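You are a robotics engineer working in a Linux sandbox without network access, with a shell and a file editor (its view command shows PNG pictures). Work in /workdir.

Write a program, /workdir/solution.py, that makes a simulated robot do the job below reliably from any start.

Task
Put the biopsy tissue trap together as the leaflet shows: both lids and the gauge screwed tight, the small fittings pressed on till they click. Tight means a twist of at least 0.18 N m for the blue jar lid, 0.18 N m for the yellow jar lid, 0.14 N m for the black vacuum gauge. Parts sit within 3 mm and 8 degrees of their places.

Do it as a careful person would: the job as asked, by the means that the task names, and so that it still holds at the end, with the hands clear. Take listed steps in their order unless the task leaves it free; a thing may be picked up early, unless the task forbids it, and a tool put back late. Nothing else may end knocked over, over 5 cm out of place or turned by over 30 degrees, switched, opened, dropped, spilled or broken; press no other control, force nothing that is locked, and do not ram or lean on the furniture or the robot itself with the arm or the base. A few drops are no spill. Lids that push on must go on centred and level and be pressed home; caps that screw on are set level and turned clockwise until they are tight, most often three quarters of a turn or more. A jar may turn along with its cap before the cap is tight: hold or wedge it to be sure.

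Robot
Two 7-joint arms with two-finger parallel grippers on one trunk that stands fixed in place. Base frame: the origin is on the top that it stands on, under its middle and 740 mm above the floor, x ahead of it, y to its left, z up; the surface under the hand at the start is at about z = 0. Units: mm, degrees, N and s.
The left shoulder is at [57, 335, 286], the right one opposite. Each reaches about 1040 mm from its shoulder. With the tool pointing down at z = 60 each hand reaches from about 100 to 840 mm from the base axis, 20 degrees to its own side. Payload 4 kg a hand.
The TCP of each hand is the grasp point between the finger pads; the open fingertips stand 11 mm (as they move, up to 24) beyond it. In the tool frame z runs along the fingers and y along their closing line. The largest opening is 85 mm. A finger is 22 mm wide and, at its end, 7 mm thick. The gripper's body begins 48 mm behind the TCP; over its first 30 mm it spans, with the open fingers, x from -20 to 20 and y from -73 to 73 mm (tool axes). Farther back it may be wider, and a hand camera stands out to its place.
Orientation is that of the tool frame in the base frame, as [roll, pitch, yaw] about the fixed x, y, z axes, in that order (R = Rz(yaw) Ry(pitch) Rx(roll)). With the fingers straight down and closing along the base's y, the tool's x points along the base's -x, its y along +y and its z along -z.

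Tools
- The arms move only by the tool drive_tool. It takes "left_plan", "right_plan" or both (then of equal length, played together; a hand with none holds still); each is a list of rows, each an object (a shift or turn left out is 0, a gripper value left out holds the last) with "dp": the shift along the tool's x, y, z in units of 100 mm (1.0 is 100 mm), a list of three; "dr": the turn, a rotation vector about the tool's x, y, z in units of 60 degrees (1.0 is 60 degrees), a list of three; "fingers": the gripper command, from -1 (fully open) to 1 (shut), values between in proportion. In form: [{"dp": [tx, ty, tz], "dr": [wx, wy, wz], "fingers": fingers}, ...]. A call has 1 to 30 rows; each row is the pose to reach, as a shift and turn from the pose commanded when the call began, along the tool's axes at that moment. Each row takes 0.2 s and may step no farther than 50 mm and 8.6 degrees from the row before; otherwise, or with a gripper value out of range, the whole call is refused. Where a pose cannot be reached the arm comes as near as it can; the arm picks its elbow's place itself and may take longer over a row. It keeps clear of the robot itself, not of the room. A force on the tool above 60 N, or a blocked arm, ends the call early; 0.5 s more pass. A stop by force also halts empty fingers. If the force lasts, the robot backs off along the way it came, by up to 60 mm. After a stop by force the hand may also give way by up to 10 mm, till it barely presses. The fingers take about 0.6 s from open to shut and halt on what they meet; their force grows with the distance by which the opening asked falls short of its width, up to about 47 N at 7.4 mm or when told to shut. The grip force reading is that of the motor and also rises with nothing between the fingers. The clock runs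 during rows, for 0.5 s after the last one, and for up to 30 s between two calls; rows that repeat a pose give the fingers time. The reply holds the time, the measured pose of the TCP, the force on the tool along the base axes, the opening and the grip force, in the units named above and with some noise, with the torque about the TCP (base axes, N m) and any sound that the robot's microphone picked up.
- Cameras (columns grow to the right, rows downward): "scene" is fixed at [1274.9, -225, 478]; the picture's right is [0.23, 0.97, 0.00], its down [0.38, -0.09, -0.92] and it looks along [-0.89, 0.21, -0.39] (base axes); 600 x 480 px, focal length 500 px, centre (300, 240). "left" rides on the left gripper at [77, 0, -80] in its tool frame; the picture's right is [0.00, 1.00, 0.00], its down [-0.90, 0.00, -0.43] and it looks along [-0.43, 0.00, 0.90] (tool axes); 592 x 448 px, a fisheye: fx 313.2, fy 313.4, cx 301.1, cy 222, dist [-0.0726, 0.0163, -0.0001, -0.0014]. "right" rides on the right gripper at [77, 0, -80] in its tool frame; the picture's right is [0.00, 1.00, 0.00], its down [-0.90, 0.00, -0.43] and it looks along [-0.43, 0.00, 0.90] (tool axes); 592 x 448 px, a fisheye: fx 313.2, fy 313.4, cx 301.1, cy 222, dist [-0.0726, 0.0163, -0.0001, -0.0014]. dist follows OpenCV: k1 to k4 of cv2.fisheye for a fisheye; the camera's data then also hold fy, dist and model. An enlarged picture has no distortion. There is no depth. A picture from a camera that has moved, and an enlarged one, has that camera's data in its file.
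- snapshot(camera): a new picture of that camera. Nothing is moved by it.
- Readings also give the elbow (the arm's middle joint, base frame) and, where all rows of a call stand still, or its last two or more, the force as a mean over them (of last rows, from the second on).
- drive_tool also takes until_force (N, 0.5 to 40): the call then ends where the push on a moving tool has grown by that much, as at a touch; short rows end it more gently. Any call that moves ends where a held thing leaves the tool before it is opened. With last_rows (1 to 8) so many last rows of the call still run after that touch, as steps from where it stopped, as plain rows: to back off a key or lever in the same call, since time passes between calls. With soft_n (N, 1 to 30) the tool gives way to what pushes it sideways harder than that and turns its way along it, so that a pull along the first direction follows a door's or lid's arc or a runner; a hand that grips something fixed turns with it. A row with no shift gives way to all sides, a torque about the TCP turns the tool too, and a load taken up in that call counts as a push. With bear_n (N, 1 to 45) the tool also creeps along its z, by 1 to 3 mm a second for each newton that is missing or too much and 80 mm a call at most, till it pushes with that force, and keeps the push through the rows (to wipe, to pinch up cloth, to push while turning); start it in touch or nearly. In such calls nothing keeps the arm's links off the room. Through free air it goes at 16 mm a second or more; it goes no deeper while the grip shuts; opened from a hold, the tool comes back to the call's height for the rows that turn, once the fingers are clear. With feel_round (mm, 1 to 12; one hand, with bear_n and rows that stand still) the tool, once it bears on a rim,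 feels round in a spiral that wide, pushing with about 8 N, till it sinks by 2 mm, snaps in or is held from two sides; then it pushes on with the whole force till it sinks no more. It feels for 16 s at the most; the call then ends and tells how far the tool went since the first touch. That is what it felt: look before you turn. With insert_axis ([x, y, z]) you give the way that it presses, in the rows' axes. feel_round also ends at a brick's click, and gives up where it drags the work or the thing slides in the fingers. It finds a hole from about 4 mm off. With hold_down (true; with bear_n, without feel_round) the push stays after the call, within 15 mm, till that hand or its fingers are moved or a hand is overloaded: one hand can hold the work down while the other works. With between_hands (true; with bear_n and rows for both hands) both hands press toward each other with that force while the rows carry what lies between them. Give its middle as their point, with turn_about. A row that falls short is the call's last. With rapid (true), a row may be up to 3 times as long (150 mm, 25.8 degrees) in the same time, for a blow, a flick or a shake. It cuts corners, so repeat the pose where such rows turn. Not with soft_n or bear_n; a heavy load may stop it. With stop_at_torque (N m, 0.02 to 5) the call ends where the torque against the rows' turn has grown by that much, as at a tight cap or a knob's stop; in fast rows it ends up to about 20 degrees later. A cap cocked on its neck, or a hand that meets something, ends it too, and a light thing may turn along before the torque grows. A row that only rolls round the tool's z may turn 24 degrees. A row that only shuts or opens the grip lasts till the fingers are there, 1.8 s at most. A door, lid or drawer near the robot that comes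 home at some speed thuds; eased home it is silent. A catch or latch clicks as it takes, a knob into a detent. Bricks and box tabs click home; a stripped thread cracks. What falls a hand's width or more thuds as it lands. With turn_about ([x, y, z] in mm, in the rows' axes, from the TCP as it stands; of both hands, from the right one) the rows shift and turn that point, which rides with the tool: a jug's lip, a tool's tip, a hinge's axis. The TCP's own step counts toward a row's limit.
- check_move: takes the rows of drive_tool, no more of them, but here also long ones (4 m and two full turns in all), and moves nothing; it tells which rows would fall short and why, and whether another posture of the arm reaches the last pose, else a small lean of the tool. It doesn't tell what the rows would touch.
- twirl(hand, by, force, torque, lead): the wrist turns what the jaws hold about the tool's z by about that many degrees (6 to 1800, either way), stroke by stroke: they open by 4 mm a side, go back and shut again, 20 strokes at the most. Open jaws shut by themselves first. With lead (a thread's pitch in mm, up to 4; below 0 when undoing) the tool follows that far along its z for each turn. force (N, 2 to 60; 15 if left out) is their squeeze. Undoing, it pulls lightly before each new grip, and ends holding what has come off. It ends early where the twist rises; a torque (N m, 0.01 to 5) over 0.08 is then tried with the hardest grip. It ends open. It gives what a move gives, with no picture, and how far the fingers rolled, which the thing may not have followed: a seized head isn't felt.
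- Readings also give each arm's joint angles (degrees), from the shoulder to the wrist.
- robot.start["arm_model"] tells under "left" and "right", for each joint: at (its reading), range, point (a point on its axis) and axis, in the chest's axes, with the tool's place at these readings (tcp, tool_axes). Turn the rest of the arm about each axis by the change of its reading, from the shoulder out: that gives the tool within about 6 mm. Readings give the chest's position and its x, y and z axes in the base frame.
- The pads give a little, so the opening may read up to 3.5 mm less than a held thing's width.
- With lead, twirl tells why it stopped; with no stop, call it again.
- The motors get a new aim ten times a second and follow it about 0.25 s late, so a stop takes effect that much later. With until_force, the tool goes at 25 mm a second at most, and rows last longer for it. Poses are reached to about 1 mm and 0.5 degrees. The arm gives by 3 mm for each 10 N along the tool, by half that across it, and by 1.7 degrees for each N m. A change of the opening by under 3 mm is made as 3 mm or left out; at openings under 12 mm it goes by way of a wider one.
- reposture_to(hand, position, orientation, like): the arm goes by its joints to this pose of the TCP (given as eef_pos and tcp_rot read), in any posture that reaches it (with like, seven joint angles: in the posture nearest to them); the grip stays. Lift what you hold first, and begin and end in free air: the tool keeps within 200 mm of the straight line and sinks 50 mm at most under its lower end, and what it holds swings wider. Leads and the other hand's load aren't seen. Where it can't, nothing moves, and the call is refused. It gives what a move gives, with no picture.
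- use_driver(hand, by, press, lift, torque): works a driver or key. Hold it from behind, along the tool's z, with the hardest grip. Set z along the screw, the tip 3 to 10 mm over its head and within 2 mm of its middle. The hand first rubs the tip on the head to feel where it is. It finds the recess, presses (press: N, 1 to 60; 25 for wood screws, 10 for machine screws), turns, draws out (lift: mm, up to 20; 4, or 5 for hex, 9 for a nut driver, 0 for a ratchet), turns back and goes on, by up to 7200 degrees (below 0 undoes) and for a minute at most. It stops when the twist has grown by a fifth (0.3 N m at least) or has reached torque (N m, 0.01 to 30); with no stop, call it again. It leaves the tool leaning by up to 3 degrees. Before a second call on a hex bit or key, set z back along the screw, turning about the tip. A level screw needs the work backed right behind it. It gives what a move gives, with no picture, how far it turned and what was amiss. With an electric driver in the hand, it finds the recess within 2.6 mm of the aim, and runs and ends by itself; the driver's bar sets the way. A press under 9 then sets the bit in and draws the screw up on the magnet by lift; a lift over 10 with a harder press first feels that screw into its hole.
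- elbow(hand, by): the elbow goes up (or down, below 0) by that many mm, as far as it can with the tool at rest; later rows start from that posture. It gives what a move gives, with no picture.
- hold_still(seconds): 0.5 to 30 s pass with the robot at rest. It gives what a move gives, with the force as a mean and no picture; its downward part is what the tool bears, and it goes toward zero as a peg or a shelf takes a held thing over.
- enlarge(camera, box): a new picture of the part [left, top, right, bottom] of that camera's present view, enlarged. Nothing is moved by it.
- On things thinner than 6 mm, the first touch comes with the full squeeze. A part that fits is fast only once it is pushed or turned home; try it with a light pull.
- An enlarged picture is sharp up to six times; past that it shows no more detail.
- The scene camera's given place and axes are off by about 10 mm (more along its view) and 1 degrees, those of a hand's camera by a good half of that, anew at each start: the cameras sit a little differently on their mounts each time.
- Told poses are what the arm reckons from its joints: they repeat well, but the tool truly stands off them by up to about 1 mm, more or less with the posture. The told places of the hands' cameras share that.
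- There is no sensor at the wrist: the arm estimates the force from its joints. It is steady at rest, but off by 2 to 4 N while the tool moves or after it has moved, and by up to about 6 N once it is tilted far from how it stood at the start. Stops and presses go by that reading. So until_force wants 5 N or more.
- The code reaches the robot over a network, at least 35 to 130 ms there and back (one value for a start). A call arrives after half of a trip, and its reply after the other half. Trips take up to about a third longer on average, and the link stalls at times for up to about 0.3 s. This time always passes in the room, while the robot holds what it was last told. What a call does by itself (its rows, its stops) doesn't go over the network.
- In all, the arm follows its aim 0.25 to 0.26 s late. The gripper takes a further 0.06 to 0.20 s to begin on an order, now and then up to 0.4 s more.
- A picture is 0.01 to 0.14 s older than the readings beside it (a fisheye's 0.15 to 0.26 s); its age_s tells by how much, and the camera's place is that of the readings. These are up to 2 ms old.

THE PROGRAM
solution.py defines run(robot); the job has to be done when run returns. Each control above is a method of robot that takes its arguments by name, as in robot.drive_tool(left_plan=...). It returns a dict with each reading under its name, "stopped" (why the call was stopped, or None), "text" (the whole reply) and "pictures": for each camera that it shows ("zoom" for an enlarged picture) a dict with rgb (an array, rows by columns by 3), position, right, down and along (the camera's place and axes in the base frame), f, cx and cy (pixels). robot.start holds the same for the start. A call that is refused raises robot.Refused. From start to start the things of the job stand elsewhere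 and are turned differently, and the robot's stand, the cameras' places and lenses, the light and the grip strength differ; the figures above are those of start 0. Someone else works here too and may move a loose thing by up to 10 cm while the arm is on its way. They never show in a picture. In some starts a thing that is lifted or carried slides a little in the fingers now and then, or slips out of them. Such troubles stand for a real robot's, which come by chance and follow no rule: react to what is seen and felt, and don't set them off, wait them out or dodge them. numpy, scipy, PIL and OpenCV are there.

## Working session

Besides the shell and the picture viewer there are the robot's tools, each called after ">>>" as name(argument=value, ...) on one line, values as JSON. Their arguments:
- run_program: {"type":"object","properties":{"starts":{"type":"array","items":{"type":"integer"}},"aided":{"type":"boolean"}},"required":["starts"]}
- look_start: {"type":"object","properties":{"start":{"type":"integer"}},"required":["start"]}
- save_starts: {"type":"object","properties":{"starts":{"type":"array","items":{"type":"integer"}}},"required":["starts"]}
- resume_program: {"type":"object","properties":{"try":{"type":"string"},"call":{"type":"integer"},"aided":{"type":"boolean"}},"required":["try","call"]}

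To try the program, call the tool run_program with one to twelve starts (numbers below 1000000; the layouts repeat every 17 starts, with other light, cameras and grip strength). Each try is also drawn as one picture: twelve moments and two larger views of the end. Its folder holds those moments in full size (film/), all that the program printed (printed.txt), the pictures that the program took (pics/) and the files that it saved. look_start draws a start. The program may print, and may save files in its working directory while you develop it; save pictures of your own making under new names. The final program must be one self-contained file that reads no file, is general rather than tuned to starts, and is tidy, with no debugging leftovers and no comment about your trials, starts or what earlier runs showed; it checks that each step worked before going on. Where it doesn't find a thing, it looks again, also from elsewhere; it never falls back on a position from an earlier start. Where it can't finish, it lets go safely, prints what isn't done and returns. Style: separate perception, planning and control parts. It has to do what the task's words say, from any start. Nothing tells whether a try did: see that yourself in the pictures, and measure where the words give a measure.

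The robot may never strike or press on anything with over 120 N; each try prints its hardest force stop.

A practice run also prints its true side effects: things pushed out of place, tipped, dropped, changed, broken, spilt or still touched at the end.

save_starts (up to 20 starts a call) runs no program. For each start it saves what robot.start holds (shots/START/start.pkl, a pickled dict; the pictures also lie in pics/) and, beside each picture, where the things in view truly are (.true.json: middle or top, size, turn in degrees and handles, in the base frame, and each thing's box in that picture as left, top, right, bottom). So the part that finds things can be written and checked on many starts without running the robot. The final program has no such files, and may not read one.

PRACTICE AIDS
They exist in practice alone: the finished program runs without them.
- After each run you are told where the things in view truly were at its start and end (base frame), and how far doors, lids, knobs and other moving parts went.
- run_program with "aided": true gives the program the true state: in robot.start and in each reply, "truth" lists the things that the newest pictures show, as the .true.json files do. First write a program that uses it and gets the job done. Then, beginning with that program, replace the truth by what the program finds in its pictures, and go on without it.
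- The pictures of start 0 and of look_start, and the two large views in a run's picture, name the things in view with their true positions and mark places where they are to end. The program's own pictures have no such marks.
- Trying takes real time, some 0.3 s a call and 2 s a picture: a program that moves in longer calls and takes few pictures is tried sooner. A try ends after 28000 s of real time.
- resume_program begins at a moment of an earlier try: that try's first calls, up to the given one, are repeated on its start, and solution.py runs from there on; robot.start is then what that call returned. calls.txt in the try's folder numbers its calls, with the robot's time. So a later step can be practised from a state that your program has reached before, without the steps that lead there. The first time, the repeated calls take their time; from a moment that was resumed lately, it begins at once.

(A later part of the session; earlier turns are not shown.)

```bash
cd /workdir && sed -n 1,300p src/c_perception.py
```

```text
# ======================================================================================
# Perception
# ======================================================================================

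SURE, LIKELY = 0.5, 0.25  # scores of a match that needs no rival, and of one worth believing
TABLE_RGB = np.array([136.0, 170.0, 158.0])
# Ranges of hue and of saturation, once the table's colour is balanced to TABLE_RGB.
HUES = {"red": (-18, 11, 0.35, 1), "orange": (11, 33, 0.4, 1), "brass": (31, 70, 0.4, 1),
        "yellow": (38, 66, 0.35, 1), "green": (90, 162, 0.42, 1), "tray": (168, 200, 0.36, 1),
        "blue": (204, 245, 0.28, 1), "purple": (248, 305, 0.28, 1), "table": (95, 190, 0.1, 0.36)}


def sample(image, pixels):
    """The image's values at an array of (column, row) pairs; zero outside the image."""
    flat = pixels.reshape(-1, 2).astype(np.float32)
    padded = np.pad(flat, ((0, 256 - len(flat) % 256), (0, 0))).reshape(-1, 256, 2)
    values = cv2.remap(image, padded, None, cv2.INTER_LINEAR).reshape(-1, *image.shape[2:])
    return values[:len(flat)].reshape(pixels.shape[:-1] + image.shape[2:])


class Camera:
    """What has been learnt about a hand's camera: the error of its mount and its colour gain."""

    def __init__(self):
        self.mount, self.gain = Pose(), np.ones(3)

    def balance(self, pictures):
        """Sets the gain from the commonest pale green in the pictures, which is the table."""
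        rgb = np.vstack([cv2.blur(p.rgb, (5, 5))[::6, ::6].reshape(-1, 3) for p in pictures]) + 1.0
        red, blue = np.log(rgb[:, [0, 2]] / rgb[:, [1]]).T
        pale_green = (np.abs(red + blue + 0.32) < 0.2) & (red > -0.6)
        if pale_green.mean() > 0.02:
            self.gain = TABLE_RGB / np.median(rgb[pale_green], axis=0)


class Picture:
    """A picture with its camera's geometry. `screens` are (solid, pose) pairs in its way."""

    def __init__(self, data, camera, screens=()):
        left, _, right = np.linalg.svd(np.transpose([data["right"], data["down"], data["along"]]))
        self.told = Pose(left @ right, data["position"])
        self.rgb, self.camera = np.asarray(data["rgb"]), camera
        self.screens = list(screens) + [(block, Pose()) for block in TRUNK_SCREENS]
        self.focal = np.array([data["f"], data.get("fy", data["f"])], float)
        self.centre = np.array([data["cx"], data["cy"]]) - 0.5
        self.bend = np.r_[1.0, data["dist"]][::-1] if data.get("model") == "fisheye" else None
        self._cache = {}

    @property
    def pose(self):
        return self.told @ self.camera.mount

    def behind(self, screens):
        """The same picture with more things in the way."""
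        picture = copy(self)
        picture.screens = self.screens + list(screens)
        return picture

    def pixels(self, local):
        """The pixels at which points of the camera's frame appear."""
        if self.bend is None:
            return self.centre + self.focal * local[..., :2] / np.maximum(local[..., 2:], 1.0)
        off_axis = np.hypot(local[..., 0], local[..., 1])[..., None] + 1e-9
        angle = np.arctan2(off_axis, local[..., 2:])
        bent = angle * np.polyval(self.bend, angle ** 2)
        return self.centre + self.focal * bent * local[..., :2] / off_axis

    def project(self, points):
        return self.pixels(self.pose.inverse @ points)

    def scale(self, point):
        """Pixels per mm at a point."""
        return self.focal[0] / norm(point - self.pose.p)

    def sees(self, points):
        local = self.pose.inverse @ points
        pixels = self.pixels(local)
        seen = ((pixels > 2) & (pixels < np.array(self.rgb.shape[1::-1]) - 3)).all(-1)
        seen &= local[:, 2] > 0.6 * norm(local)
        for solid, pose in self.screens:
            if seen.any():
                seen[seen] = ~solid.blocks(pose.inverse @ points[seen], pose.inverse @ self.pose.p)
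        return seen

    def _kept(self, key, make):
        if key not in self._cache:
            self._cache[key] = make()
        return self._cache[key]

    def colour(self, name):
        """A mask, 0 or 255, of the pixels with that colour; for "", of those among curved edges."""
        def make():
            if not name:
                field = self._edge_field(0) * (norm(self._edge_field(0)) > 0.3)[..., None]
                mixed = (cv2.GaussianBlur(norm(field), (0, 0), 9)
                         - norm(cv2.GaussianBlur(field, (0, 0), 9)))
                return np.uint8(255 * np.clip(mixed / 0.2, 0, 1))
            rgb = cv2.GaussianBlur(self.rgb.astype(np.float32), (0, 0), 0.8)
            rgb *= (self.camera.gain / 255).astype(np.float32)
            hue, saturation, value = cv2.split(cv2.cvtColor(rgb, cv2.COLOR_RGB2HSV))
            greenish = 1 - (rgb[..., 0] + rgb[..., 2]) / (2 * rgb[..., 1] + 1e-3) > 0.07
            if name == "other":
                mask = (self.colour("table") | self.colour("tray")) == 0
            elif name == "grey":
                mask = ~greenish & (saturation < 0.27) & (value > 0.2)
            elif name == "black":
                mask = value < 0.25
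            else:
                low, high, palest, deepest = HUES[name]
                mask = ((hue - low) % 360 < high - low) & (value > 0.08)
                mask &= (saturation >= palest) & (saturation <= deepest)
                mask &= greenish | (name != "table")
            return np.uint8(255) * mask
        return self._kept(name, make)

    def _soft(self, level):
        """The smoothed picture, halved in size `level` times."""
        if level:
            return self._kept(level, lambda: cv2.pyrDown(self._soft(level - 1)))
        return self._kept(0, lambda: cv2.GaussianBlur(
            np.sqrt(self.rgb.astype(np.float32) / 255), (0, 0), 0.9))

    def _edge_field(self, level):
        """Per pixel, the doubled angle of the edge as a vector no longer than one."""
        def make():
            gx, gy = (cv2.Sobel(self._soft(level), cv2.CV_32F, *order, scale=1 / 8)
                      for order in ((1, 0), (0, 1)))
            xx, xy, yy = ((a * b).sum(-1) for a, b in ((gx, gx), (gx, gy), (gy, gy)))
            return np.dstack([xx - yy, 2 * xy]) / (xx + yy + np.float32(0.011 ** 2))[..., None]
        return self._kept(("edges", level), make)

    def edge_agreement(self, pixels, normals, tolerance):
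        """From -1 to 1: whether edges with these normals pass within `tolerance` pixels."""
        level = int(np.clip(np.round(np.log2(tolerance / 1.3)), 0, 4))
        doubled = np.c_[normals[:, 0] ** 2 - normals[:, 1] ** 2, 2 * normals.prod(1)]
        return (sample(self._edge_field(level), pixels / 2 ** level) * doubled).sum(-1)

    def nearest_edges(self, pixels, normals, reach):
        """How far along each normal the likeliest edge lies, and how clear it is (0 to 1)."""
        level = int(np.clip(np.floor(np.log2(reach / 4.0)), 0, 3))
        reach = max(reach / 2 ** level, 2.0)
        ways = np.arange(-np.ceil(reach) - 1, np.ceil(reach) + 1.01, 0.5)
        line = sample(self._soft(level),
                      pixels[:, None] / 2 ** level + normals[:, None] * ways[:, None])
        slope, ways = norm(line[:, 2:] - line[:, :-2]), ways[2:-2]
        before, here, after = slope[:, :-2], slope[:, 1:-1], slope[:, 2:]
        merit = ((here > before) & (here >= after)) * here / (here + 0.02)
        merit *= np.exp(-0.5 * (ways / (0.8 * reach)) ** 2)
        best = np.arange(len(merit)), merit.argmax(1)
        before, here, after = before[best], here[best], after[best]
        curve = np.minimum(before - 2 * here + after, -1e-6)
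        way = ways[best[1]] + np.clip(0.25 * (before - after) / curve, -0.25, 0.25)
        return way * 2 ** level, (merit[best] > 0) * here ** 2 / (here ** 2 + 0.012 ** 2)


def sharp(pictures):
    """The enlarged ones among some pictures."""
    return [picture for picture in pictures if picture.bend is None]


def seen_outline(shape, pose, picture, step):
    """The visible edge points of a shape, their normals in the picture, and the share in view."""
    points, tangents = shape.outline(pose.inverse @ picture.pose.p, step)
    seen = picture.sees(pose @ points)
    points, tangents = points[seen], tangents[seen]
    run = picture.project(pose @ (points + 0.1 * tangents)) - picture.project(pose @ points)
    return points, unit(run[:, ::-1] * [-1, 1]), seen.mean() if len(seen) else 0.0


def in_view(shape, pose, pictures):
    """The pictures that show a fair part of the shape, the best first."""
    probes = pose @ shape.points[::max(1, len(shape.points) // 24)]
    shares = [picture.sees(probes).mean() for picture in pictures]
    ranks = sorted(range(len(pictures)), key=lambda k: -shares[k] * pictures[k].scale(probes[0]))
    return [pictures[k] for k in ranks if shares[k] > 0.2]


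def match(shape, pose, pictures, tolerance, shifts=np.zeros((1, 3))):
    """For each shift of the pose: how well edges and colours agree with the shape, up to 1."""
    total, weight = np.zeros(len(shifts)), 1e-6
    for picture in pictures:
        points, normals, share = seen_outline(shape, pose, picture, 1.4 * shape.grain)
        if len(points) < 8:
            continue
        pixels = picture.project((pose @ points) + shifts[:, None])
        score = picture.edge_agreement(pixels, normals, tolerance * picture.scale(pose.p)).mean(1)
        spots, colours = shape.coloured_spots(pose.inverse @ picture.pose.p)
        seen = picture.sees(pose @ spots)
        if seen.sum() >= 5:
            pixels, colours = picture.project((pose @ spots[seen]) + shifts[:, None]), colours[seen]
            right = sum(sample(picture.colour(name), pixels[:, colours == name]).sum(1)
                        for name in set(colours)) / (255.0 * len(colours))
            score *= right
        total, weight = total + share * score, weight + share
    odds = 0.75 if pose.tilt > 135 else 1.0
    return odds * total / max(weight, 0.3)


def refine(shape, pose, pictures, slack, reaches=(2.5, 1.8, 1.2, 0.8, 0.5), axes=np.eye(3)):
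    """The pose at which the shape's edges fall on those of the pictures.

    `slack` tells how far it may be from the given one: three shifts and three turns, along and
    about the given axes. Edges are sought within each of `reaches` in turn.
    """
    pivot = Pose(axes, pose @ shape.middle)
    within, x, stiffness = pivot.inverse @ pose, np.zeros(6), 1.0 / np.square(slack)
    for reach in reaches:
        slopes, gaps, weights = [], [], []
        probes = [pivot.nudged(x + 0.01 * probe) @ within for probe in np.eye(6)]
        for picture in pictures:
            points, normals, share = seen_outline(shape, pose, picture, 0.5 * shape.grain)
            if len(points) < 8:
                continue
            scale, pixels = picture.scale(pivot.p), picture.project(pose @ points)
            gap, clarity = picture.nearest_edges(pixels, normals, reach * scale)
            moved = np.array([picture.project(probe @ points) for probe in probes]) - pixels
            slopes.append((moved * normals).sum(-1).T / (0.01 * scale))
            gaps.append(gap / scale)
            weights.append(clarity * 60 * share / len(points) / (0.15 ** 2 + (0.6 / scale) ** 2))
        if not gaps:
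            break
        slopes, gaps, weights = map(np.concatenate, (slopes, gaps, weights))
        change = np.zeros(6)
        for _ in range(8):
            trust = weights / (1 + ((slopes @ change - gaps) / max(0.15, reach / 2.5)) ** 2) ** 2
            change = np.linalg.solve((slopes.T * trust) @ slopes + np.diag(stiffness),
                                     (slopes.T * trust) @ gaps - stiffness * x)
        x = x + change
        pose = pivot.nudged(x) @ within
    return pose


def sweep(shape, poses, pictures, reach, step, keep=3):
    """Tries each pose shifted level by up to `reach`; gives the best few as (score, pose)."""
    ways = np.arange(-(reach // step), reach // step + 1) * step
    shifts, found = lattice(ways, ways, [0]), []
    for pose in poses:
        scores = match(shape, pose, pictures, 0.6 * step, shifts)
        found.append((scores.max(), pose.shifted(shifts[scores.argmax()])))
    return sorted(found, key=lambda entry: -entry[0])[:keep]


def spun(pose, place, angles):
    """The pose turned about the vertical by each angle, then moved from the origin to the place."""
    return [Pose(turn(z=angle), place) @ pose for angle in angles]


class Plan:
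    """A grid of cells over the space in front of the robot, as seen from above."""

    CELL = 4.0
    cells = lattice(np.arange(-160, 1000, CELL), np.arange(-700, 700, CELL))
    size = (290, 350)

    @classmethod
    def at(cls, grid, places):
        """The values of a map at some places."""
        index = np.round((places[..., :2] - cls.cells[0]) / cls.CELL).astype(int)
        return grid[tuple(np.moveaxis(np.clip(index, 0, np.array(cls.size) - 1), -1, 0))]

    @classmethod
    def share(cls, pictures, colours, height, within=None):
        """Per cell, the share of the pictures that show one of the colours at that height.

        With a mask `within`, only its cells count, and only as seen against its other cells.
        """
        within = np.ones(cls.size, bool) if within is None else within
        points = np.c_[cls.cells[within.ravel()], np.full(within.sum(), height)]
        votes, views = np.zeros(len(points)), np.zeros(len(points))
        for picture in pictures:
            eye = picture.pose.p
            seen = cls.at(within, eye + (points - eye) * eye[2] / (eye[2] - height))
            seen[seen] = picture.sees(points[seen])
            pixels = picture.project(points[seen])
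            votes[seen] += sum(sample(picture.colour(name), pixels) / 255.0 for name in colours)
            views += seen
        shares = np.zeros(cls.size, np.float32)
        shares[within] = votes / np.maximum(views, 1)
        return shares

    @classmethod
    def peaks(cls, heat, blur, apart, count):
        """The hottest places of a map, at least `apart` from each other."""
        heat, places = cv2.GaussianBlur(heat, (0, 0), blur / cls.CELL), []
        heat = (heat * (heat >= 0.9 * cv2.dilate(heat, np.ones((5, 5))))).ravel()
        least = max(0.25 * heat.max(), 0.03)
        while len(places) < count and heat.max() > least:
            places.append(cls.cells[heat.argmax()])
            heat[np.abs(cls.cells - places[-1]).max(1) < apart] = 0
        return places

    @classmethod
    def grown(cls, mask, margin):
        return cv2.distanceTransform((~mask).astype(np.uint8), cv2.DIST_L2, 3) <= margin / cls.CELL

    @classmethod
    def patches(cls, mask):
        """The connected patches of a mask as arrays of cell places, the largest first."""
```

```bash
cd /workdir && sed -n 300,600p src/c_perception.py
```

```text
        """The connected patches of a mask as arrays of cell places, the largest first."""
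        count, labels = cv2.connectedComponents(mask.astype(np.uint8))
        return sorted((cls.cells[labels.ravel() == k] for k in range(1, count)), key=len)[::-1]

    @classmethod
    def under(cls, points, margin=0.0):
        """The cells within a margin of the convex outline of some points."""
        sides = ConvexHull(np.asarray(points)[:, :2]).equations
        return (cls.cells @ sides[:, :2].T + sides[:, 2] < margin).all(1).reshape(cls.size)


def level_slack(shift, twist, height=0.05):
    """The slack of a thing that stands on a level top."""
    return [shift, shift, height, 0.02, 0.02, twist]


def best_of(shape, guesses, pictures, slack, reaches, tolerance):
    """Refines each (score, pose) guess and gives the best as (score, pose)."""
    results = [(0.0, None)]
    for _, guess in guesses:
        views = in_view(shape, guess, pictures)[:5]
        pose = refine(shape, guess, views, slack, reaches)
        results.append((match(shape, pose, views, tolerance)[0], pose))
    return max(results, key=lambda result: result[0])


def track(shape, pose, pictures, reach, twist, step=3.0):
    """Finds a large, level thing within a shift of `reach` and a turn of `twist` from a pose."""
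    pictures, middle = in_view(shape, pose, pictures)[:5], pose @ shape.middle
    stride = np.degrees(1.5 * step / shape.radius)
    poses = [pose.turned(turn(z=angle), middle) for angle in spread(-twist, twist, stride)]
    return best_of(shape, sweep(shape, poses, pictures, reach, step, 2), pictures,
                   level_slack(5, 3), step * np.array([1.6, 1.2, 0.8, 0.5, 0.3]), step / 3)


def find_stand(pictures):
    """Finds the empty stand by its blue and its yellow ring; gives (score, pose)."""
    def rings(colour, radius):
        ways = np.arange(-10, 11) * Plan.CELL
        hoop = np.exp(-((np.hypot(ways, ways[:, None]) - radius) / 5) ** 2)
        heat = cv2.filter2D(Plan.share(pictures, [colour], 18), -1, hoop / hoop.sum())
        return Plan.peaks(heat, 2, 40, 4)

    results, yellows = [(0.0, None)], rings("yellow", 22.5)
    for blue in rings("blue", 27.5):
        for yellow in yellows:
            if abs(norm(yellow - blue) - (YELLOW_X - BLUE_X)) < 14:
                between = Pose(turn(z=bearing(yellow - blue)), (*(blue + yellow) / 2, 0))
                guess = between @ Pose(p=(0, -RING_Y, 0))
                results.append(track(EMPTY_STAND, guess, pictures, 9, 8))
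    return max(results, key=lambda result: result[0])


def calibrate(camera, pictures, stand, stand_slack):
    """Corrects the camera's mount so that its pictures agree on the stand; gives the stand."""
    marks, sightings = lattice([-80, 80], [-50, 50], [0, 25]), []
    for picture in in_view(STAND, stand, pictures):
        rough = sweep(STAND, [stand], [picture], 24, 3.0)[0][1]
        pose = refine(STAND, rough, [picture], [5, 5, 12, 1.5, 1.5, 2], (6, 4, 3, 2, 1.2, 0.8, 0.5))
        seen = marks[picture.sees(pose @ marks)]
        if match(STAND, pose, [picture], 1.0)[0] > 0.5 and len(seen) >= 4:
            sightings.append((picture, seen, picture.project(pose @ seen)))
    if not sightings:
        return stand
    slack = np.r_[6, 6, 6, 0.7, 0.7, 0.7, level_slack(stand_slack, stand_slack / 2)]

    def misfit(x):
        gaps = [picture.pixels(picture.told.nudged(x[:6]).inverse @ stand.nudged(x[6:]) @ seen)
                - pixels for picture, seen, pixels in sightings]
        return np.concatenate([*[gap.ravel() for gap in gaps], x / slack])

    x = least_squares(misfit, np.zeros(12), loss="soft_l1").x
    camera.mount = Pose().nudged(x[:6])
    return stand.nudged(x[6:])


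def find_table(pictures):
    """The corners of the table's top, as far as the pictures show it."""
    top = (Plan.share(pictures, ["table", "tray"], 0) > 0.4).astype(np.uint8)
    patches = Plan.patches(cv2.morphologyEx(top, cv2.MORPH_OPEN, np.ones((5, 5))))
    cells = np.vstack([patch for patch in patches if len(patch) > 2500] or [Plan.cells])
    return cells[ConvexHull(cells).vertices]


def find_bulk(pictures):
    """The cells that are off the table or covered by something larger than any part."""
    covered = (Plan.share(pictures, ["table", "tray"], 0) < 0.3).astype(np.uint8)
    bulk = cv2.morphologyEx(covered, cv2.MORPH_OPEN, cv2.getStructuringElement(
        cv2.MORPH_ELLIPSE, (21, 21)))
    for _ in range(12):
        bulk = cv2.dilate(bulk, cv2.getStructuringElement(cv2.MORPH_CROSS, (3, 3))) & covered
    return bulk > 0


def find_trays(pictures, table):
    teal = (Plan.share(pictures, ["tray"], TRAY_FLOOR, table) > 0.45).astype(np.uint8)
    trays = []
    for patch in Plan.patches(cv2.morphologyEx(teal, cv2.MORPH_OPEN, np.ones((4, 4)))):
        if len(patch) * Plan.CELL ** 2 > TRAY_HALF.prod() * 1.5:
            middle, (width, length), angle = cv2.minAreaRect(patch.astype(np.float32))
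            guess = Pose(turn(z=angle + 90 * (width > length)), (*middle, 0))
            trays.append(track(TRAY, guess, pictures, 9, 3)[1])
    return trays


def find_leaflet(pictures, within):
    """Finds the leaflet, a large grey thing on the table; gives (score, pose)."""
    heat = (Plan.share(pictures, ["table", "tray"], 0, within) < 0.1) & within
    guesses = []
    for place in Plan.peaks(heat.astype(np.float32), 70, 150, 2):
        poses = spun(Pose(), (*place, 0), np.arange(0, 360, 5))
        guesses += sweep(LEAFLET, poses, in_view(LEAFLET, poses[0], pictures)[:5], 70, 14.0)
    results = [track(LEAFLET, guess, pictures, 16, 4, step=4.0)
               for _, guess in sorted(guesses, key=lambda entry: -entry[0])[:3]]
    return max(results + [(0.0, None)], key=lambda result: result[0])


def headings_of(part, rest):
    """The turns about the vertical that have to be tried for a part in that rest."""
    if part.round and abs(rest.axis[2]) > 0.99:
        return [0.0]
    full = 180 if rest.tilt < 1 else 360
    return spread(0, full, np.degrees(8.0 / part.shape.radius))


def resting(part, guesses, pictures):
    """The best of some guesses at a loose part, refined; gives (score, pose)."""
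    slack = [4, 4, 0.12, 0.1, 0.1, 10] if part.round else [4, 4, 1.5, 2, 2, 5]
    return best_of(part.shape, sorted(guesses, key=lambda entry: -entry[0])[:4], pictures, slack,
                   (3, 2.2, 1.5, 1, 0.7, 0.5), 1.0)


def part_among(part, pictures, places_for, floor):
    """Tries the part in each of its rests at the places that places_for(rest) gives."""
    results = [(0.0, None)]
    for rests in (part.rests[:1], part.rests[1:]):
        guesses = []
        for rest in rests:
            for place in places_for(rest):
                poses = spun(rest, (*place[:2], floor(place)), headings_of(part, rest))
                views = in_view(part.shape, poses[0], pictures)[:3]
                guesses += sweep(part.shape, poses, views, max(12, 0.4 * part.shape.radius), 3.0, 2)
        results.append(resting(part, guesses, pictures))
        if results[-1][0] > SURE:
            break
    return max(results, key=lambda result: result[0])


def find_part(part, pictures, within, floor):
    """Finds a loose part in some cells of the plan; floor(place) is the height that it lies at."""
    def places_for(rest):
        heat = Plan.share(pictures, [part.colour], (rest @ part.core)[2] + 2, within)
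        return Plan.peaks(heat, min(0.35 * part.shape.radius, 12), 16, 20)

    return part_among(part, pictures, places_for, floor)


def find_held(part, tool, held, picture):
    """Finds a part in the fingers, where it may have slid or swung; gives (score, pose)."""
    def fitted(guess, slack):
        pose = refine(part.shape, guess, [picture], slack, axes=tool.R)
        return match(part.shape, pose, [picture], 0.4)[0], pose

    shifts, guesses = lattice(np.arange(-9, 10, 1.5), [0], np.arange(-3, 13, 1.5)) @ tool.R.T, []
    pads = tool @ (0, 0, 12)
    for swing in range(-24, 25, 6):
        pose = (tool @ held).turned(turn(*swing * tool.R[:, 1]), pads)
        scores = match(part.shape, pose, [picture], 1.0, shifts)
        guesses.append((scores.max(), pose.shifted(shifts[scores.argmax()])))
    firm = fitted(tool @ held, [1.2, 0.4, 0.7, 0.3, 1.0, 0.01 if part.round else 0.5])
    slid = max((fitted(guess, [3, 0.4, 3, 0.5, 5, 0.01 if part.round else 0.5])
                for _, guess in sorted(guesses, key=lambda entry: -entry[0])[:3]),
               key=lambda result: result[0])
    return slid if slid[0] > firm[0] + 0.05 else firm


class Scene:
    """What is known about the things on the table."""

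    def __init__(self):
        self.table = np.ones(Plan.size, bool)
        self.heap = np.zeros(Plan.size, bool)  # cells under bulky things of unknown shape
        self.trays, self.stand, self.leaflet = [], None, None
        self.loose = {}    # name: pose in the base frame
        self.mounted = {}  # name: pose in the stand's frame

    def read_furniture(self, pictures):
        """Finds the table, the trays, the leaflet and other bulky things."""
        self.table, self.leaflet = Plan.under(find_table(pictures), -3), None
        self.heap = np.zeros(Plan.size, bool)
        self.trays = [tray for tray in find_trays(pictures, self.table) if tray]
        score, leaflet = find_leaflet(pictures, self.open_cells())
        self.leaflet = leaflet if score > LIKELY else None
        for picture in pictures:
            picture.screens += self.screens()
        covered = Plan.share(pictures, ["other"], 0) > 0.7
        self.heap = find_bulk(pictures) & covered & ~Plan.grown(~self.open_cells(), 10)

    def read_part(self, part, pictures, near=None, least=LIKELY):
        """Looks for a loose part in the pictures, all over or near a place."""
        within = self.open_cells([part.name] + ["stand"] * (near is not None))
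        if near is not None:
            within &= (norm(Plan.cells - near[:2]) < 230).reshape(Plan.size)
        score, pose = find_part(part, pictures, within, self.floor)
        if score > least:
            self.loose[part.name] = pose

    def check_part(self, part, picture, anew):
        """Corrects a loose part's pose, trying all its rests if `anew`; False if it is gone."""
        pose, views = self.loose[part.name], [picture.behind(self.things([part.name, "trays"]))]
        results = [resting(part, sweep(part.shape, [pose], views, 8, 2.0), views)]
        if anew and (results[0][0] < 0.7 or pose.tilt > 20):
            results.append(part_among(part, views, lambda _: [pose @ part.core], self.floor))
        score, pose = max(results, key=lambda result: result[0])
        if score > LIKELY:
            self.loose[part.name] = pose
        return score > LIKELY

    def check_around(self, place, picture):
        """Looks anew for those loose parts around a place that the picture shows to be gone."""
        for name, pose in list(self.loose.items()):
            shape, view = PARTS[name].shape, picture.behind(self.things([name, "trays"]))
            if (norm(pose.p - place) < 200 and view.sees(pose @ shape.points[::9]).mean() > 0.9
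                    and sweep(shape, [pose], [view], 6, 2.0)[0][0] < 0.6 * LIKELY):
                self.read_part(PARTS[name], [picture], pose.p, SURE)

    def check_stand(self, pictures, reach=6.0):
        """Corrects the stand's pose by up to about `reach`; False if it is not there."""
        views = [picture.behind(self.things(["stand", "trays"])) for picture in pictures]
        guess = track(STAND, self.stand, views, reach, 30, 5.0)[1] if reach > 10 else self.stand
        score, pose = best_of(STAND, sweep(STAND, [guess], views, 6, 2.0), views,
                              level_slack(3, 1.5, 1.0), (3, 2, 1.2, 0.8, 0.5), 1.0)
        if score > LIKELY:
            self.stand = pose
        return score > LIKELY

    def find_mounted(self, part, picture):
        """Finds a part that was put onto the trap, even if it perches; gives (score, pose)."""
        pose, views = self.stand @ self.mounted[part.name], [picture.behind(self.things([part.name]))]
        reaches, twist = (3, 2, 1.2, 0.8, 0.5), 0.01 if part.round else 1.0
        seated = best_of(part.shape, [(0, pose)], views, [1.2, 1.2, 1.5, 1, 1, twist], reaches, 0.7)
        perches = [pose.raised(rise) for rise in np.linspace(0, part.entry - part.seat[2], 3)]
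        perched = best_of(part.shape, sweep(part.shape, perches, views, 8, 2.0, 2), views,
                          [4, 4, 4, 8, 8, 5 * twist], reaches, 0.7)
        return perched if perched[0] > seated[0] + 0.15 else seated

    def seat_for(self, part, spin, picture):
        """The pose that a part is to take, lined up with its carriers as the picture shows them."""
        seat, tops = self.stand @ Pose(spin, part.seat), []
        for name in part.carriers:
            shape, view = PARTS[name].shape, picture.behind(self.things([name]))
            pose = refine(shape, self.stand @ self.mounted[name], [view],
                          [0.6, 0.6, 0.3, 0.3, 0.3, 0.01], (1.5, 1.0, 0.7, 0.5))
            tops.append(pose @ (0, 0, shape.height))
        if len(tops) == 2:
            twist = bearing(self.stand.R.T @ (tops[1] - tops[0]))
            seat = seat.turned(turn(z=twist), seat.p)
        return seat.shifted((np.mean(tops or [seat.p], axis=0) - seat.p) * [1, 1, 0])

    def screens(self):
        return [(LEAFLET.solids[1], self.leaflet)] if self.leaflet else []

    def floor(self, place):
        """The height of what a thing at that place stands on."""
        tops = [(tray, TRAY_HALF, TRAY_FLOOR) for tray in self.trays] + [(self.stand, (100, 66), 6)]
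        return max(height * (np.abs(pose.inverse @ [*place[:2], 0])[:2] < half).all()
                   for pose, half, height in tops)

    def open_cells(self, without=()):
        """The cells of the table that nothing known stands on."""
        taken = Plan.grown(self.heap, 5) | (norm(Plan.cells) < 50).reshape(Plan.size)
        for side in (-1, 1):
            taken |= (norm(Plan.cells - SHOULDER[:2] * [1, side]) < 52).reshape(Plan.size)
        for shape, pose in self.things(["trays", "trunk", *without]):
            taken |= Plan.under(pose @ shape.points, 3)
        return self.table & ~taken

    def things(self, without=()):
        """All known things as (shape, pose), but for those named."""
        named = [("trunk", TRUNK, Pose()), ("stand", STAND, self.stand),
                 ("leaflet", LEAFLET, self.leaflet)]
        named += [("trays", TRAY, tray) for tray in self.trays]
        named += [(name, PARTS[name].shape, pose) for name, pose in self.loose.items()]
        named += [(name, PARTS[name].shape, self.stand @ pose) for name, pose in self.mounted.items()]
        return [(shape, pose) for name, shape, pose in named if pose and name not in without]

    def points(self, without=()):
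        """Points all over the known things; bulky things of unknown shape count as mounds."""
        inward = cv2.distanceTransform((self.heap | ~self.table).astype(np.uint8), cv2.DIST_L2, 3)
        cells, tops = Plan.cells[self.heap.ravel()], 15 + 2 * Plan.CELL * inward[self.heap]
        mound = [np.c_[cells, share * np.minimum(tops, 130)] for share in (0.3, 0.65, 1.0)]
        return np.vstack(mound + [pose @ shape.points for shape, pose in self.things(without)])
```

```bash
cd /workdir && cat src/z_debug.py src/z_exp.py; cat dev/lib.py dev/ed.py; cat /tmp/h1.py; cat /tmp/t6.py
```

```text
# ---- development only ----
import pickle, time, os, functools
np.set_printoptions(precision=1, suppress=True, linewidth=200)
RESUME = None
LOG = open("log.txt", "w", buffering=1)
STATE = dict(calls=0, job=None, truth={}, shots=0)
def say(*a, loud=False):
    j = STATE["job"]; line = f"[{STATE['calls']} {j.link.readings.get('clock', 0):.0f}] " + " ".join(str(x) for x in a)
    LOG.write(line + "\n")
    if loud: print(line)
def flat(x):
    if isinstance(x, Pose): return ("Pose", x.R, x.p)
    if isinstance(x, dict): return {k: flat(v) for k, v in x.items()}
    if isinstance(x, list): return [flat(v) for v in x]
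    return x
def unflat(x):
    if isinstance(x, tuple) and len(x) == 3 and isinstance(x[0], str) and x[0] == "Pose": return Pose(x[1], x[2])
    if isinstance(x, dict): return {k: unflat(v) for k, v in x.items()}
    if isinstance(x, list): return [unflat(v) for v in x]
    return x
def hook(owner, name):
    def deco(f):
        old = getattr(owner, name) if not isinstance(owner, dict) else owner[name]
        new = functools.wraps(old)(lambda *a, **k: f(old, *a, **k))
        owner.__setitem__(name, new) if isinstance(owner, dict) else setattr(owner, name, new)
    return deco
def true_of(name):
    c = [t for n, t in STATE["truth"].items() if all(w in n for w in name.split()) and not (name == "float" and "cage" in n)]
    return c[0] if c else None
def versus(part, pose):
    t = true_of(part.name)
    return f"err {pose @ (0, 0, part.shape.height / 2) - t['centre']} tilt {pose.tilt:.1f}/{t['tilt']}" if t and pose else ""
def shot(tag, pic, items):
    im = np.ascontiguousarray(pic.rgb[..., ::-1]).copy()
    for (shape, pose), col in zip(items, [(255, 0, 255), (0, 255, 255), (0, 0, 255), (255, 255, 0)]):
        if pose is None: continue
        pts = seen_outline(shape, pose, pic, max(.4, 4 / pic.scale(pose.p)))[0]
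        for u in (pic.project(pose @ pts) + .5).astype(int):
            if 0 <= u[0] < im.shape[1] - 1 and 0 <= u[1] < im.shape[0] - 1: im[u[1]:u[1] + 1, u[0]:u[0] + 2] = col
    cv2.imwrite(f"o{STATE['calls']:04d}_{tag.replace(' ', '_')}.jpg", im, [1, 88])
@hook(Link, "call")
def _(old, self, tool, **k):
    STATE["calls"] += 1
    r = old(self, tool, **k)
    for t in r.get("truth") or []: STATE["truth"][t["name"]] = t
    if tool == "drive_tool":
        h = "left" if "left_plan" in k else "right"
        extra = [l[:110] for l in r["text"].split("\n") if not l.startswith(("clock", "left_", "right_", "chest")) and "joints allow" not in l]
        say("   ", h[0], len(k[h + "_plan"]), {a: b for a, b in k.items() if "plan" not in a and a != "insert_axis"} or "", np.array(r[h + "_eef_pos"]), "F", np.array(r[h + "_ft_force"]), "Mz", r[h + "_moment"][2], "op", r[h + "_opening"], *extra)
    return r
@hook(Arm, "centre")
def _(old, self, pose, *a):
    n = STATE["calls"]; old(self, pose, *a); say("centre", STATE["calls"] - n, np.round(self.pose.p - pose.p, 2).tolist(), "rot", turn_of(self.pose.R @ pose.R.T))
@hook(Scene, "check_part")
def _(old, self, part, picture, anew):
    before = self.loose[part.name]; ok = old(self, part, picture, anew); pose = self.loose[part.name]
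    say("check_part", part.name, ok, f"{match(part.shape, pose, [picture], 1.0)[0]:.2f}", "moved", pose.p - before.p, versus(part, pose))
    shot("look " + part.name, picture, [(part.shape, pose)]); return ok
@hook(Scene, "check_stand")
def _(old, self, pictures, **k):
    before = self.stand; ok = old(self, pictures, **k)
    views = [p.behind(self.things(["stand", "trays"])) for p in pictures]
    say("check_stand", ok, f"{match(STAND, self.stand, views, 1.0)[0]:.2f}", self.stand.p, f"yaw {bearing(self.stand.R[:, 0]):.1f}", "moved", self.stand.p - before.p); return ok
@hook(Scene, "read_part")
def _(old, self, part, pictures, near=None, *a):
    old(self, part, pictures, near, *a); pose = self.loose.get(part.name)
    say("read_part", part.name, near, pose and pose.p, versus(part, pose), loud=near is not None or pose is None)
@hook(globals(), "find_held")
def _(old, part, tool, held, picture):
    s, pose = old(part, tool, held, picture); new = tool.inverse @ pose
    say("held", part.name, f"{s:.2f}", "foot", new.p, "moved", new.p - held.p, "rot", turn_of(new.R @ held.R.T), versus(part, pose))
    shot("held " + part.name, picture, [(part.shape, pose)]); return s, pose
@hook(Scene, "seat_for")
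def _(old, self, part, spin, picture):
    seat = old(self, part, spin, picture); say("seat", part.name, self.stand.inverse @ seat.p - part.seat)
    c = [(PARTS[n].shape, (self.stand @ self.mounted[n]).shifted((seat.p - (self.stand @ self.mounted[n]).p) * [1, 1, 0] * (len(part.carriers) == 1))) for n in part.carriers]
    shot("seat " + part.name, picture, [(STAND, self.stand)] + c); return seat
@hook(Scene, "find_mounted")
def _(old, self, part, picture):
    s, pose = old(self, part, picture); say("mounted", part.name, f"{s:.2f}", pose and self.stand.inverse @ pose.p - part.seat, versus(part, pose))
    shot("mounted " + part.name, picture, [(part.shape, pose)]); return s, pose
@hook(Job, "insert")
def _(old, self, part, seat, feel_round):
    ok = old(self, part, seat, feel_round); a = self.arm; d = (a.pose @ a.held).p - seat.p
    say("insert", part.name, ok, "foot-seat", d, "F", np.array(a.reading("ft_force")), loud=not ok); return ok
@hook(Job, "stroke")
def _(old, self, part, start, angle, push, *a, **k):
    r = old(self, part, start, angle, push, *a, **k); say("stroke", part.name, f"{angle:.0f} at {push}: {r[0]:.0f}", r[1]); return r
@hook(Job, "take")
def _(old, self, part, grip):
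    y, l = yaw_and_lean(grip.pose); say("take", part.name, self.arm.name, f"yaw {y:.0f} lean {norm(l):.0f} op {grip.opening}", grip.then and f"then {grip.then.tilt:.0f}"); old(self, part, grip)
@hook(Job, "recover")
def _(old, self, trouble):
    say("TROUBLE", trouble); print(f"   at call {STATE['calls']}"); old(self, trouble)
@hook(Job, "complete")
def _(old, self, part):
    if RESUME and part.name in STATE["skip"]: return True
    pickle.dump(flat(dict(scene=vars(self.scene), side=self.arm.side, calls=STATE["calls"], cams={s: vars(a.camera) for s, a in self.arms.items()},
        aims={s: a.aim for s, a in self.arms.items()}, start=STATE["start"])), open(f"state_{list(PARTS).index(part.name):02d}.pkl", "wb"))
    say("=====", part.name, f"real {time.time() - STATE['t0']:.0f}"); return old(self, part)
@hook(Job, "survey")
def _(old, self):
    if not RESUME: old(self)
    for a in self.arms.values(): say("mount", a.name, a.camera.mount.p, turn_of(a.camera.mount.R), a.camera.gain)
@hook(Job, "take_stations")
def _(old, self):
    if not RESUME: old(self)
def run(robot):
    STATE["t0"] = time.time()
    if RESUME:
        d = unflat(pickle.load(open(RESUME, "rb"))); now = dict(robot.start); STATE["start"] = d["start"]
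        class Proxy:
            start = d["start"]
            def __getattr__(self, k): return getattr(robot, k)
        job = Job(Proxy()); vars(job.scene).update(d["scene"]); job.arm = job.arms[d["side"]]; STATE["calls"] = d["calls"]
        job.link.readings.update(robot.hold_still(seconds=0.5)); STATE["calls"] += 1
        for s, a in job.arms.items(): vars(a.camera).update(d["cams"][s]); a.aim = d["aims"][s]
        STATE["skip"] = list(PARTS)[:int(RESUME[-6:-4])]
    else:
        STATE["start"] = {k: v for k, v in robot.start.items()}; job = Job(robot)
    STATE["job"] = job
    undone = job.run()
    say("END undone", undone, f"real {time.time() - STATE['t0']:.0f}", loud=True)


# ---- experiment ----
import pickle
np.set_printoptions(precision=2, suppress=True, linewidth=200)
def run(robot):
    d = pickle.load(open("/workdir/runs/029_start2/state_07.pkl", "rb"))
    class Proxy:
        start = d["start"]
        def __getattr__(self, k): return getattr(robot, k)
    link = Link(Proxy()); link.readings.update(robot.hold_still(seconds=0.5))
    arm = Arm(link, "left", LEFT); part = PARTS["yellow lid"]
    stand = Pose(turn(z=-55.3), [434.4, 34.6, 0])
    def tr(tag):
        T = {t["name"]: t for t in robot.snapshot(camera="scene")["truth"]}
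        l, j, s = T["yellow jar lid"], T["overflow jar"], T["trap stand"]
        print(f"{tag:18s} rel {wrap(l['yaw'] - j['yaw']):.0f} jar {j['yaw']:.0f} tilt {j['tilt']} z {j['foot_top_z']} stand {s['centre']} {s['yaw']} {s['tilt']}",
              "p", arm.pose.p, "F", arm.reading("ft_force"), "M", arm.reading("moment"), "op", arm.opening)
    tr("start"); print([t for t in robot.snapshot(camera="scene")["truth"] if "yellow" in t["name"]])
    axis = np.array([483.5, 16.2, 0]); pivot = axis + 14 * UP
    point = axis + (53.7 + 2 + fingertips(46)) * UP
    ahead = bearing(point - shoulder(LEFT))
    yaw = min((-55.3, 124.7), key=lambda y: abs(wrap(y - ahead)))
    now = arm.yaw
    arm.roll(wrap(now - ahead) - wrap(yaw + 15 - ahead), 22)
    for z, V in ((56, 45), (52, 45), (50, 45), (50, 45)):
        start = tool_pose(axis + z * UP, yaw + 15)
        arm.move([start], 10); arm.grip(part, 46); print("ff", arm.reading("finger_force"))
        for k in range(2): arm.bear(V, 5); tr(f"bear {V}")
        went, stopped = arm.roll(30, 4, bear_n=V); tr(f" roll {went:.0f} {stopped}")
        if z == 52:
            robot.enlarge(camera="scene", box=[250, 190, 410, 330]); robot.snapshot(camera="left")
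        arm.bear(2); arm.release(58); arm.roll(-went, 22); tr("  free")
    print(link.sounds)
import glob,sys,time,pickle,json
sys.path.insert(0,'/workdir/dev')
for f in sorted(glob.glob('/workdir/src/[a-y]_*.py')): exec(compile(open(f).read(),f,'exec'))
from data import DIRS,load
from mont import mont
np.set_printoptions(precision=2,suppress=True,linewidth=200)
def overlay(pic,items,up=1,col=(255,0,255)):
    im=cv2.resize(np.ascontiguousarray(pic.rgb),None,fx=up,fy=up,interpolation=cv2.INTER_CUBIC)
    for shape,pose in items:
        pts,_,_=seen_outline(shape,pose,pic,max(.5,3/up/pic.scale(pose.p)))
        for u in ((pic.project(pose@pts)+.5)*up).astype(int):
            if 0<=u[0]<im.shape[1] and 0<=u[1]<im.shape[0]: im[u[1],u[0]]=col
    return im
def truth_of(T,name):
    c=[t for n,t in T.items() if all(w in n for w in name.split()) and not(name=='float' and 'cage' in n)]
    return c[0] if c else None
def survey(d):
    """pictures of a logged survey, mounts fitted to the true stand"""
    D=load(d); cams={h:Camera() for h in('left','right')}
    P=[Picture(l['pic'],cams[l['hand']]) for l in D['log']]
    for p in P:
        if p.bend is not None: p.screens.append((Block((-500,500),(12,500),(50,60)),p.told))
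    t=D['T']['trap stand']; R=turn(z=t['yaw']); S=Pose(R,[*t['centre'][:2],0])
    for h,c in cams.items():
        Q=[p for p in P if p.camera is c and p.bend is None]; c.balance(Q); Q=in_view(STAND,S,Q)
        calibrate(c,Q,S,.01)
        D['q'+h]=match(STAND,S,Q,1)[0]
    return D,P,S,cams
def scene_of(start):
    d=pickle.load(open(f'/workdir/dev/scenes/scene{start}.pkl','rb')); sc=Scene(); sc.table=d['table']; sc.heap=d['heap']
    sc.trays=[Pose(*t) for t in d['trays']]; sc.stand=Pose(*d['stand']); sc.leaflet=Pose(*d['leaflet']); sc.loose={n:Pose(*q) for n,q in d['loose'].items()}
    return sc
STARTS=[int(d.split('start')[1]) for d in DIRS]
def plot_scene(sc,out,centre=None,half=450,extra=(),size=800):
    im=np.full((size,size,3),255,np.uint8); c=np.array([420,0.]) if centre is None else np.array(centre[:2]); k=size/2/half
    uv=lambda P: np.c_[size/2-(P[:,1]-c[1])*k,size/2-(P[:,0]-c[0])*k].astype(int)
    for u in uv(Plan.cells[~sc.table.ravel()]): cv2.circle(im,tuple(map(int,u)),1,(220,220,220),-1)
    P=sc.points(); P=P[np.argsort(P[:,2])]; col=cv2.applyColorMap(np.uint8(np.clip(P[:,2]/100,0,1)*255)[:,None],cv2.COLORMAP_JET)[:,0]
    for u,q in zip(uv(P),col): cv2.circle(im,tuple(map(int,u)),1,tuple(map(int,q)),-1)
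    for sp in extra:
        for u,r in zip(uv(sp[:,:3]),sp[:,3]): cv2.circle(im,tuple(map(int,u)),int(r*k),(0,0,0),1)
    cv2.imwrite(out,im)
def sub(p,a,b,n=1):
    p='/workdir/src/'+{'a':'a_geometry','b':'b_models','c':'c_perception','d':'d_planning','e':'e_control','f':'f_job','z':'z_debug'}[p]+'.py'
    s=open(p).read(); assert a in s,(p,a); open(p,'w').write(s.replace(a,b,n))
def between(p,a,b,new):
    p='/workdir/src/'+{'a':'a_geometry','b':'b_models','c':'c_perception','d':'d_planning','e':'e_control','f':'f_job','z':'z_debug'}[p]+'.py'
    s=open(p).read(); i=s.index(a); j=s.index(b,i) if b else len(s); open(p,'w').write(s[:i]+new+s[j:])
exec(open('/workdir/dev/lib.py').read())
def sph(pose,op):
    b,f=hand_spheres(op); return np.c_[pose@b[:,:3],b[:,3]],np.c_[pose@f[:,:3],f[:,3]]
def gap(a,b): return (norm(a[:,None,:3]-b[None,:,:3])-a[:,None,3]-b[None,:,3]).min()
for name,zg in (('yellow lid',35),('blue lid',38)):
  part=PARTS[name]; w=PARTS[part.carriers[0]].width
  for al in (70,65,60,55):
    h=gripping(np.array([0,0,zg]),tool_pose((0,0,0),0,al),w,3); hb,hf=sph(h,w)
    row=[]
    for p in (0,-10,-20,-30):
        g=[]
        for yaw in (0,15,30,45,60,90):
            t=gripping(np.array([0,0,part.seat[2]+13]),tool_pose((0,0,0),yaw,p),part.width,5); tb,tf=sph(t,part.width+12)
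            g.append(min(gap(hb,tb),gap(hf,tb),gap(hb,tf)))
        row.append(' '.join(f'{x:3.0f}' for x in g))
    t=gripping(np.array([0,0,part.seat[2]+13]),tool_pose((0,0,0),0,-20),part.width,5)
    print(name[:4],al,f'floor {(hb[:,2]-hb[:,3]).min():.0f} tip {(hf[:,2]-hf[:,3]).min():.0f} ff {gap(hf,sph(t,part.width+12)[1]):.0f} |',' | '.join(row))
import sys; sys.path.insert(0,'/workdir/dev')
from lib import *
def desc(o):
    y,l=yaw_and_lean(o.pose); return f"{'LR'[o.side<0]}{norm(l):.0f}" + ("E" if o.width!=part.width else "")+(f"/{o.opening-o.width:.0f}" if o.opening-o.width<20 else '')
for st in (STARTS[int(sys.argv[1])::2] if len(sys.argv)==2 else map(int,sys.argv[2:])):
    sc=scene_of(st); side=LEFT; out=[]; t0=time.time()
    for part in PARTS.values():
        s=part.name.split()[-1][:4]+':'; t1=time.time()
        try:
            for k in range(4):
                g=plan_pick(sc,part,side); side=g.side; pose=sc.loose[part.name]; held=g.pose.inverse@pose
                c=Planner(sc,[part.name]).clearance(side,[g.pose],g.opening,True)[0]
                s+=desc(g)+(f'c{c:.0f}' if c<6 else '')
                if Planner(sc).viewpoint(side,pose@part.core,yaw_and_lean(g.pose)[0],g.opening) is None: s+='NOVIEW'
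                del sc.loose[part.name]
                if g.then is None: break
                o=plan_put_down(sc,part,side,held,g.then); sc.loose[part.name]=o.then; s+=f'>{o.then.tilt:.0f}>'
            o=plan_seat(sc,part,side,held); c=Planner(sc,coaxial(part)).clearance(side,[o.pose],o.opening,True)[0]
            if c<6 or o.opening-part.width<20: s+=f' seat c{c:.0f}/{o.opening-part.width:.0f}'
            lk=plan_lookout(sc,part,held,o); dl=lk.p-o.pose.p
            if st==0: s+=f' look{dl[2]-part.entry+part.lowest:.0f},{norm(dl[:2]):.0f}'
            sc.mounted[part.name]=sc.stand.inverse@o.then.raised(part.seat[2]-part.lowest)
            if Planner(sc).viewpoint(side,sc.stand@sc.mounted[part.name]@(0,0,part.shape.height),yaw_and_lean(o.pose)[0],o.opening,distance=170) is None: s+='NOVIEW2'
            if part.joint=='press': plan_push(sc,part,side,sc.stand@part.seat+part.shape.height*UP,0)
            if part.joint=='screw':
                s+=f" stroke{plan_stroke(sc,part,side)[1]:.0f}/{plan_stroke(sc,part,-side)[1]:.0f}"
        except Trouble as e: s+=' !!'+str(e); sc.loose.pop(part.name,0)
        if time.time()-t1>12: s+=f'[{time.time()-t1:.0f}s]'
        out.append(s)
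    print(st,' | '.join(out),f'{time.time()-t0:.0f}s',flush=True)
```

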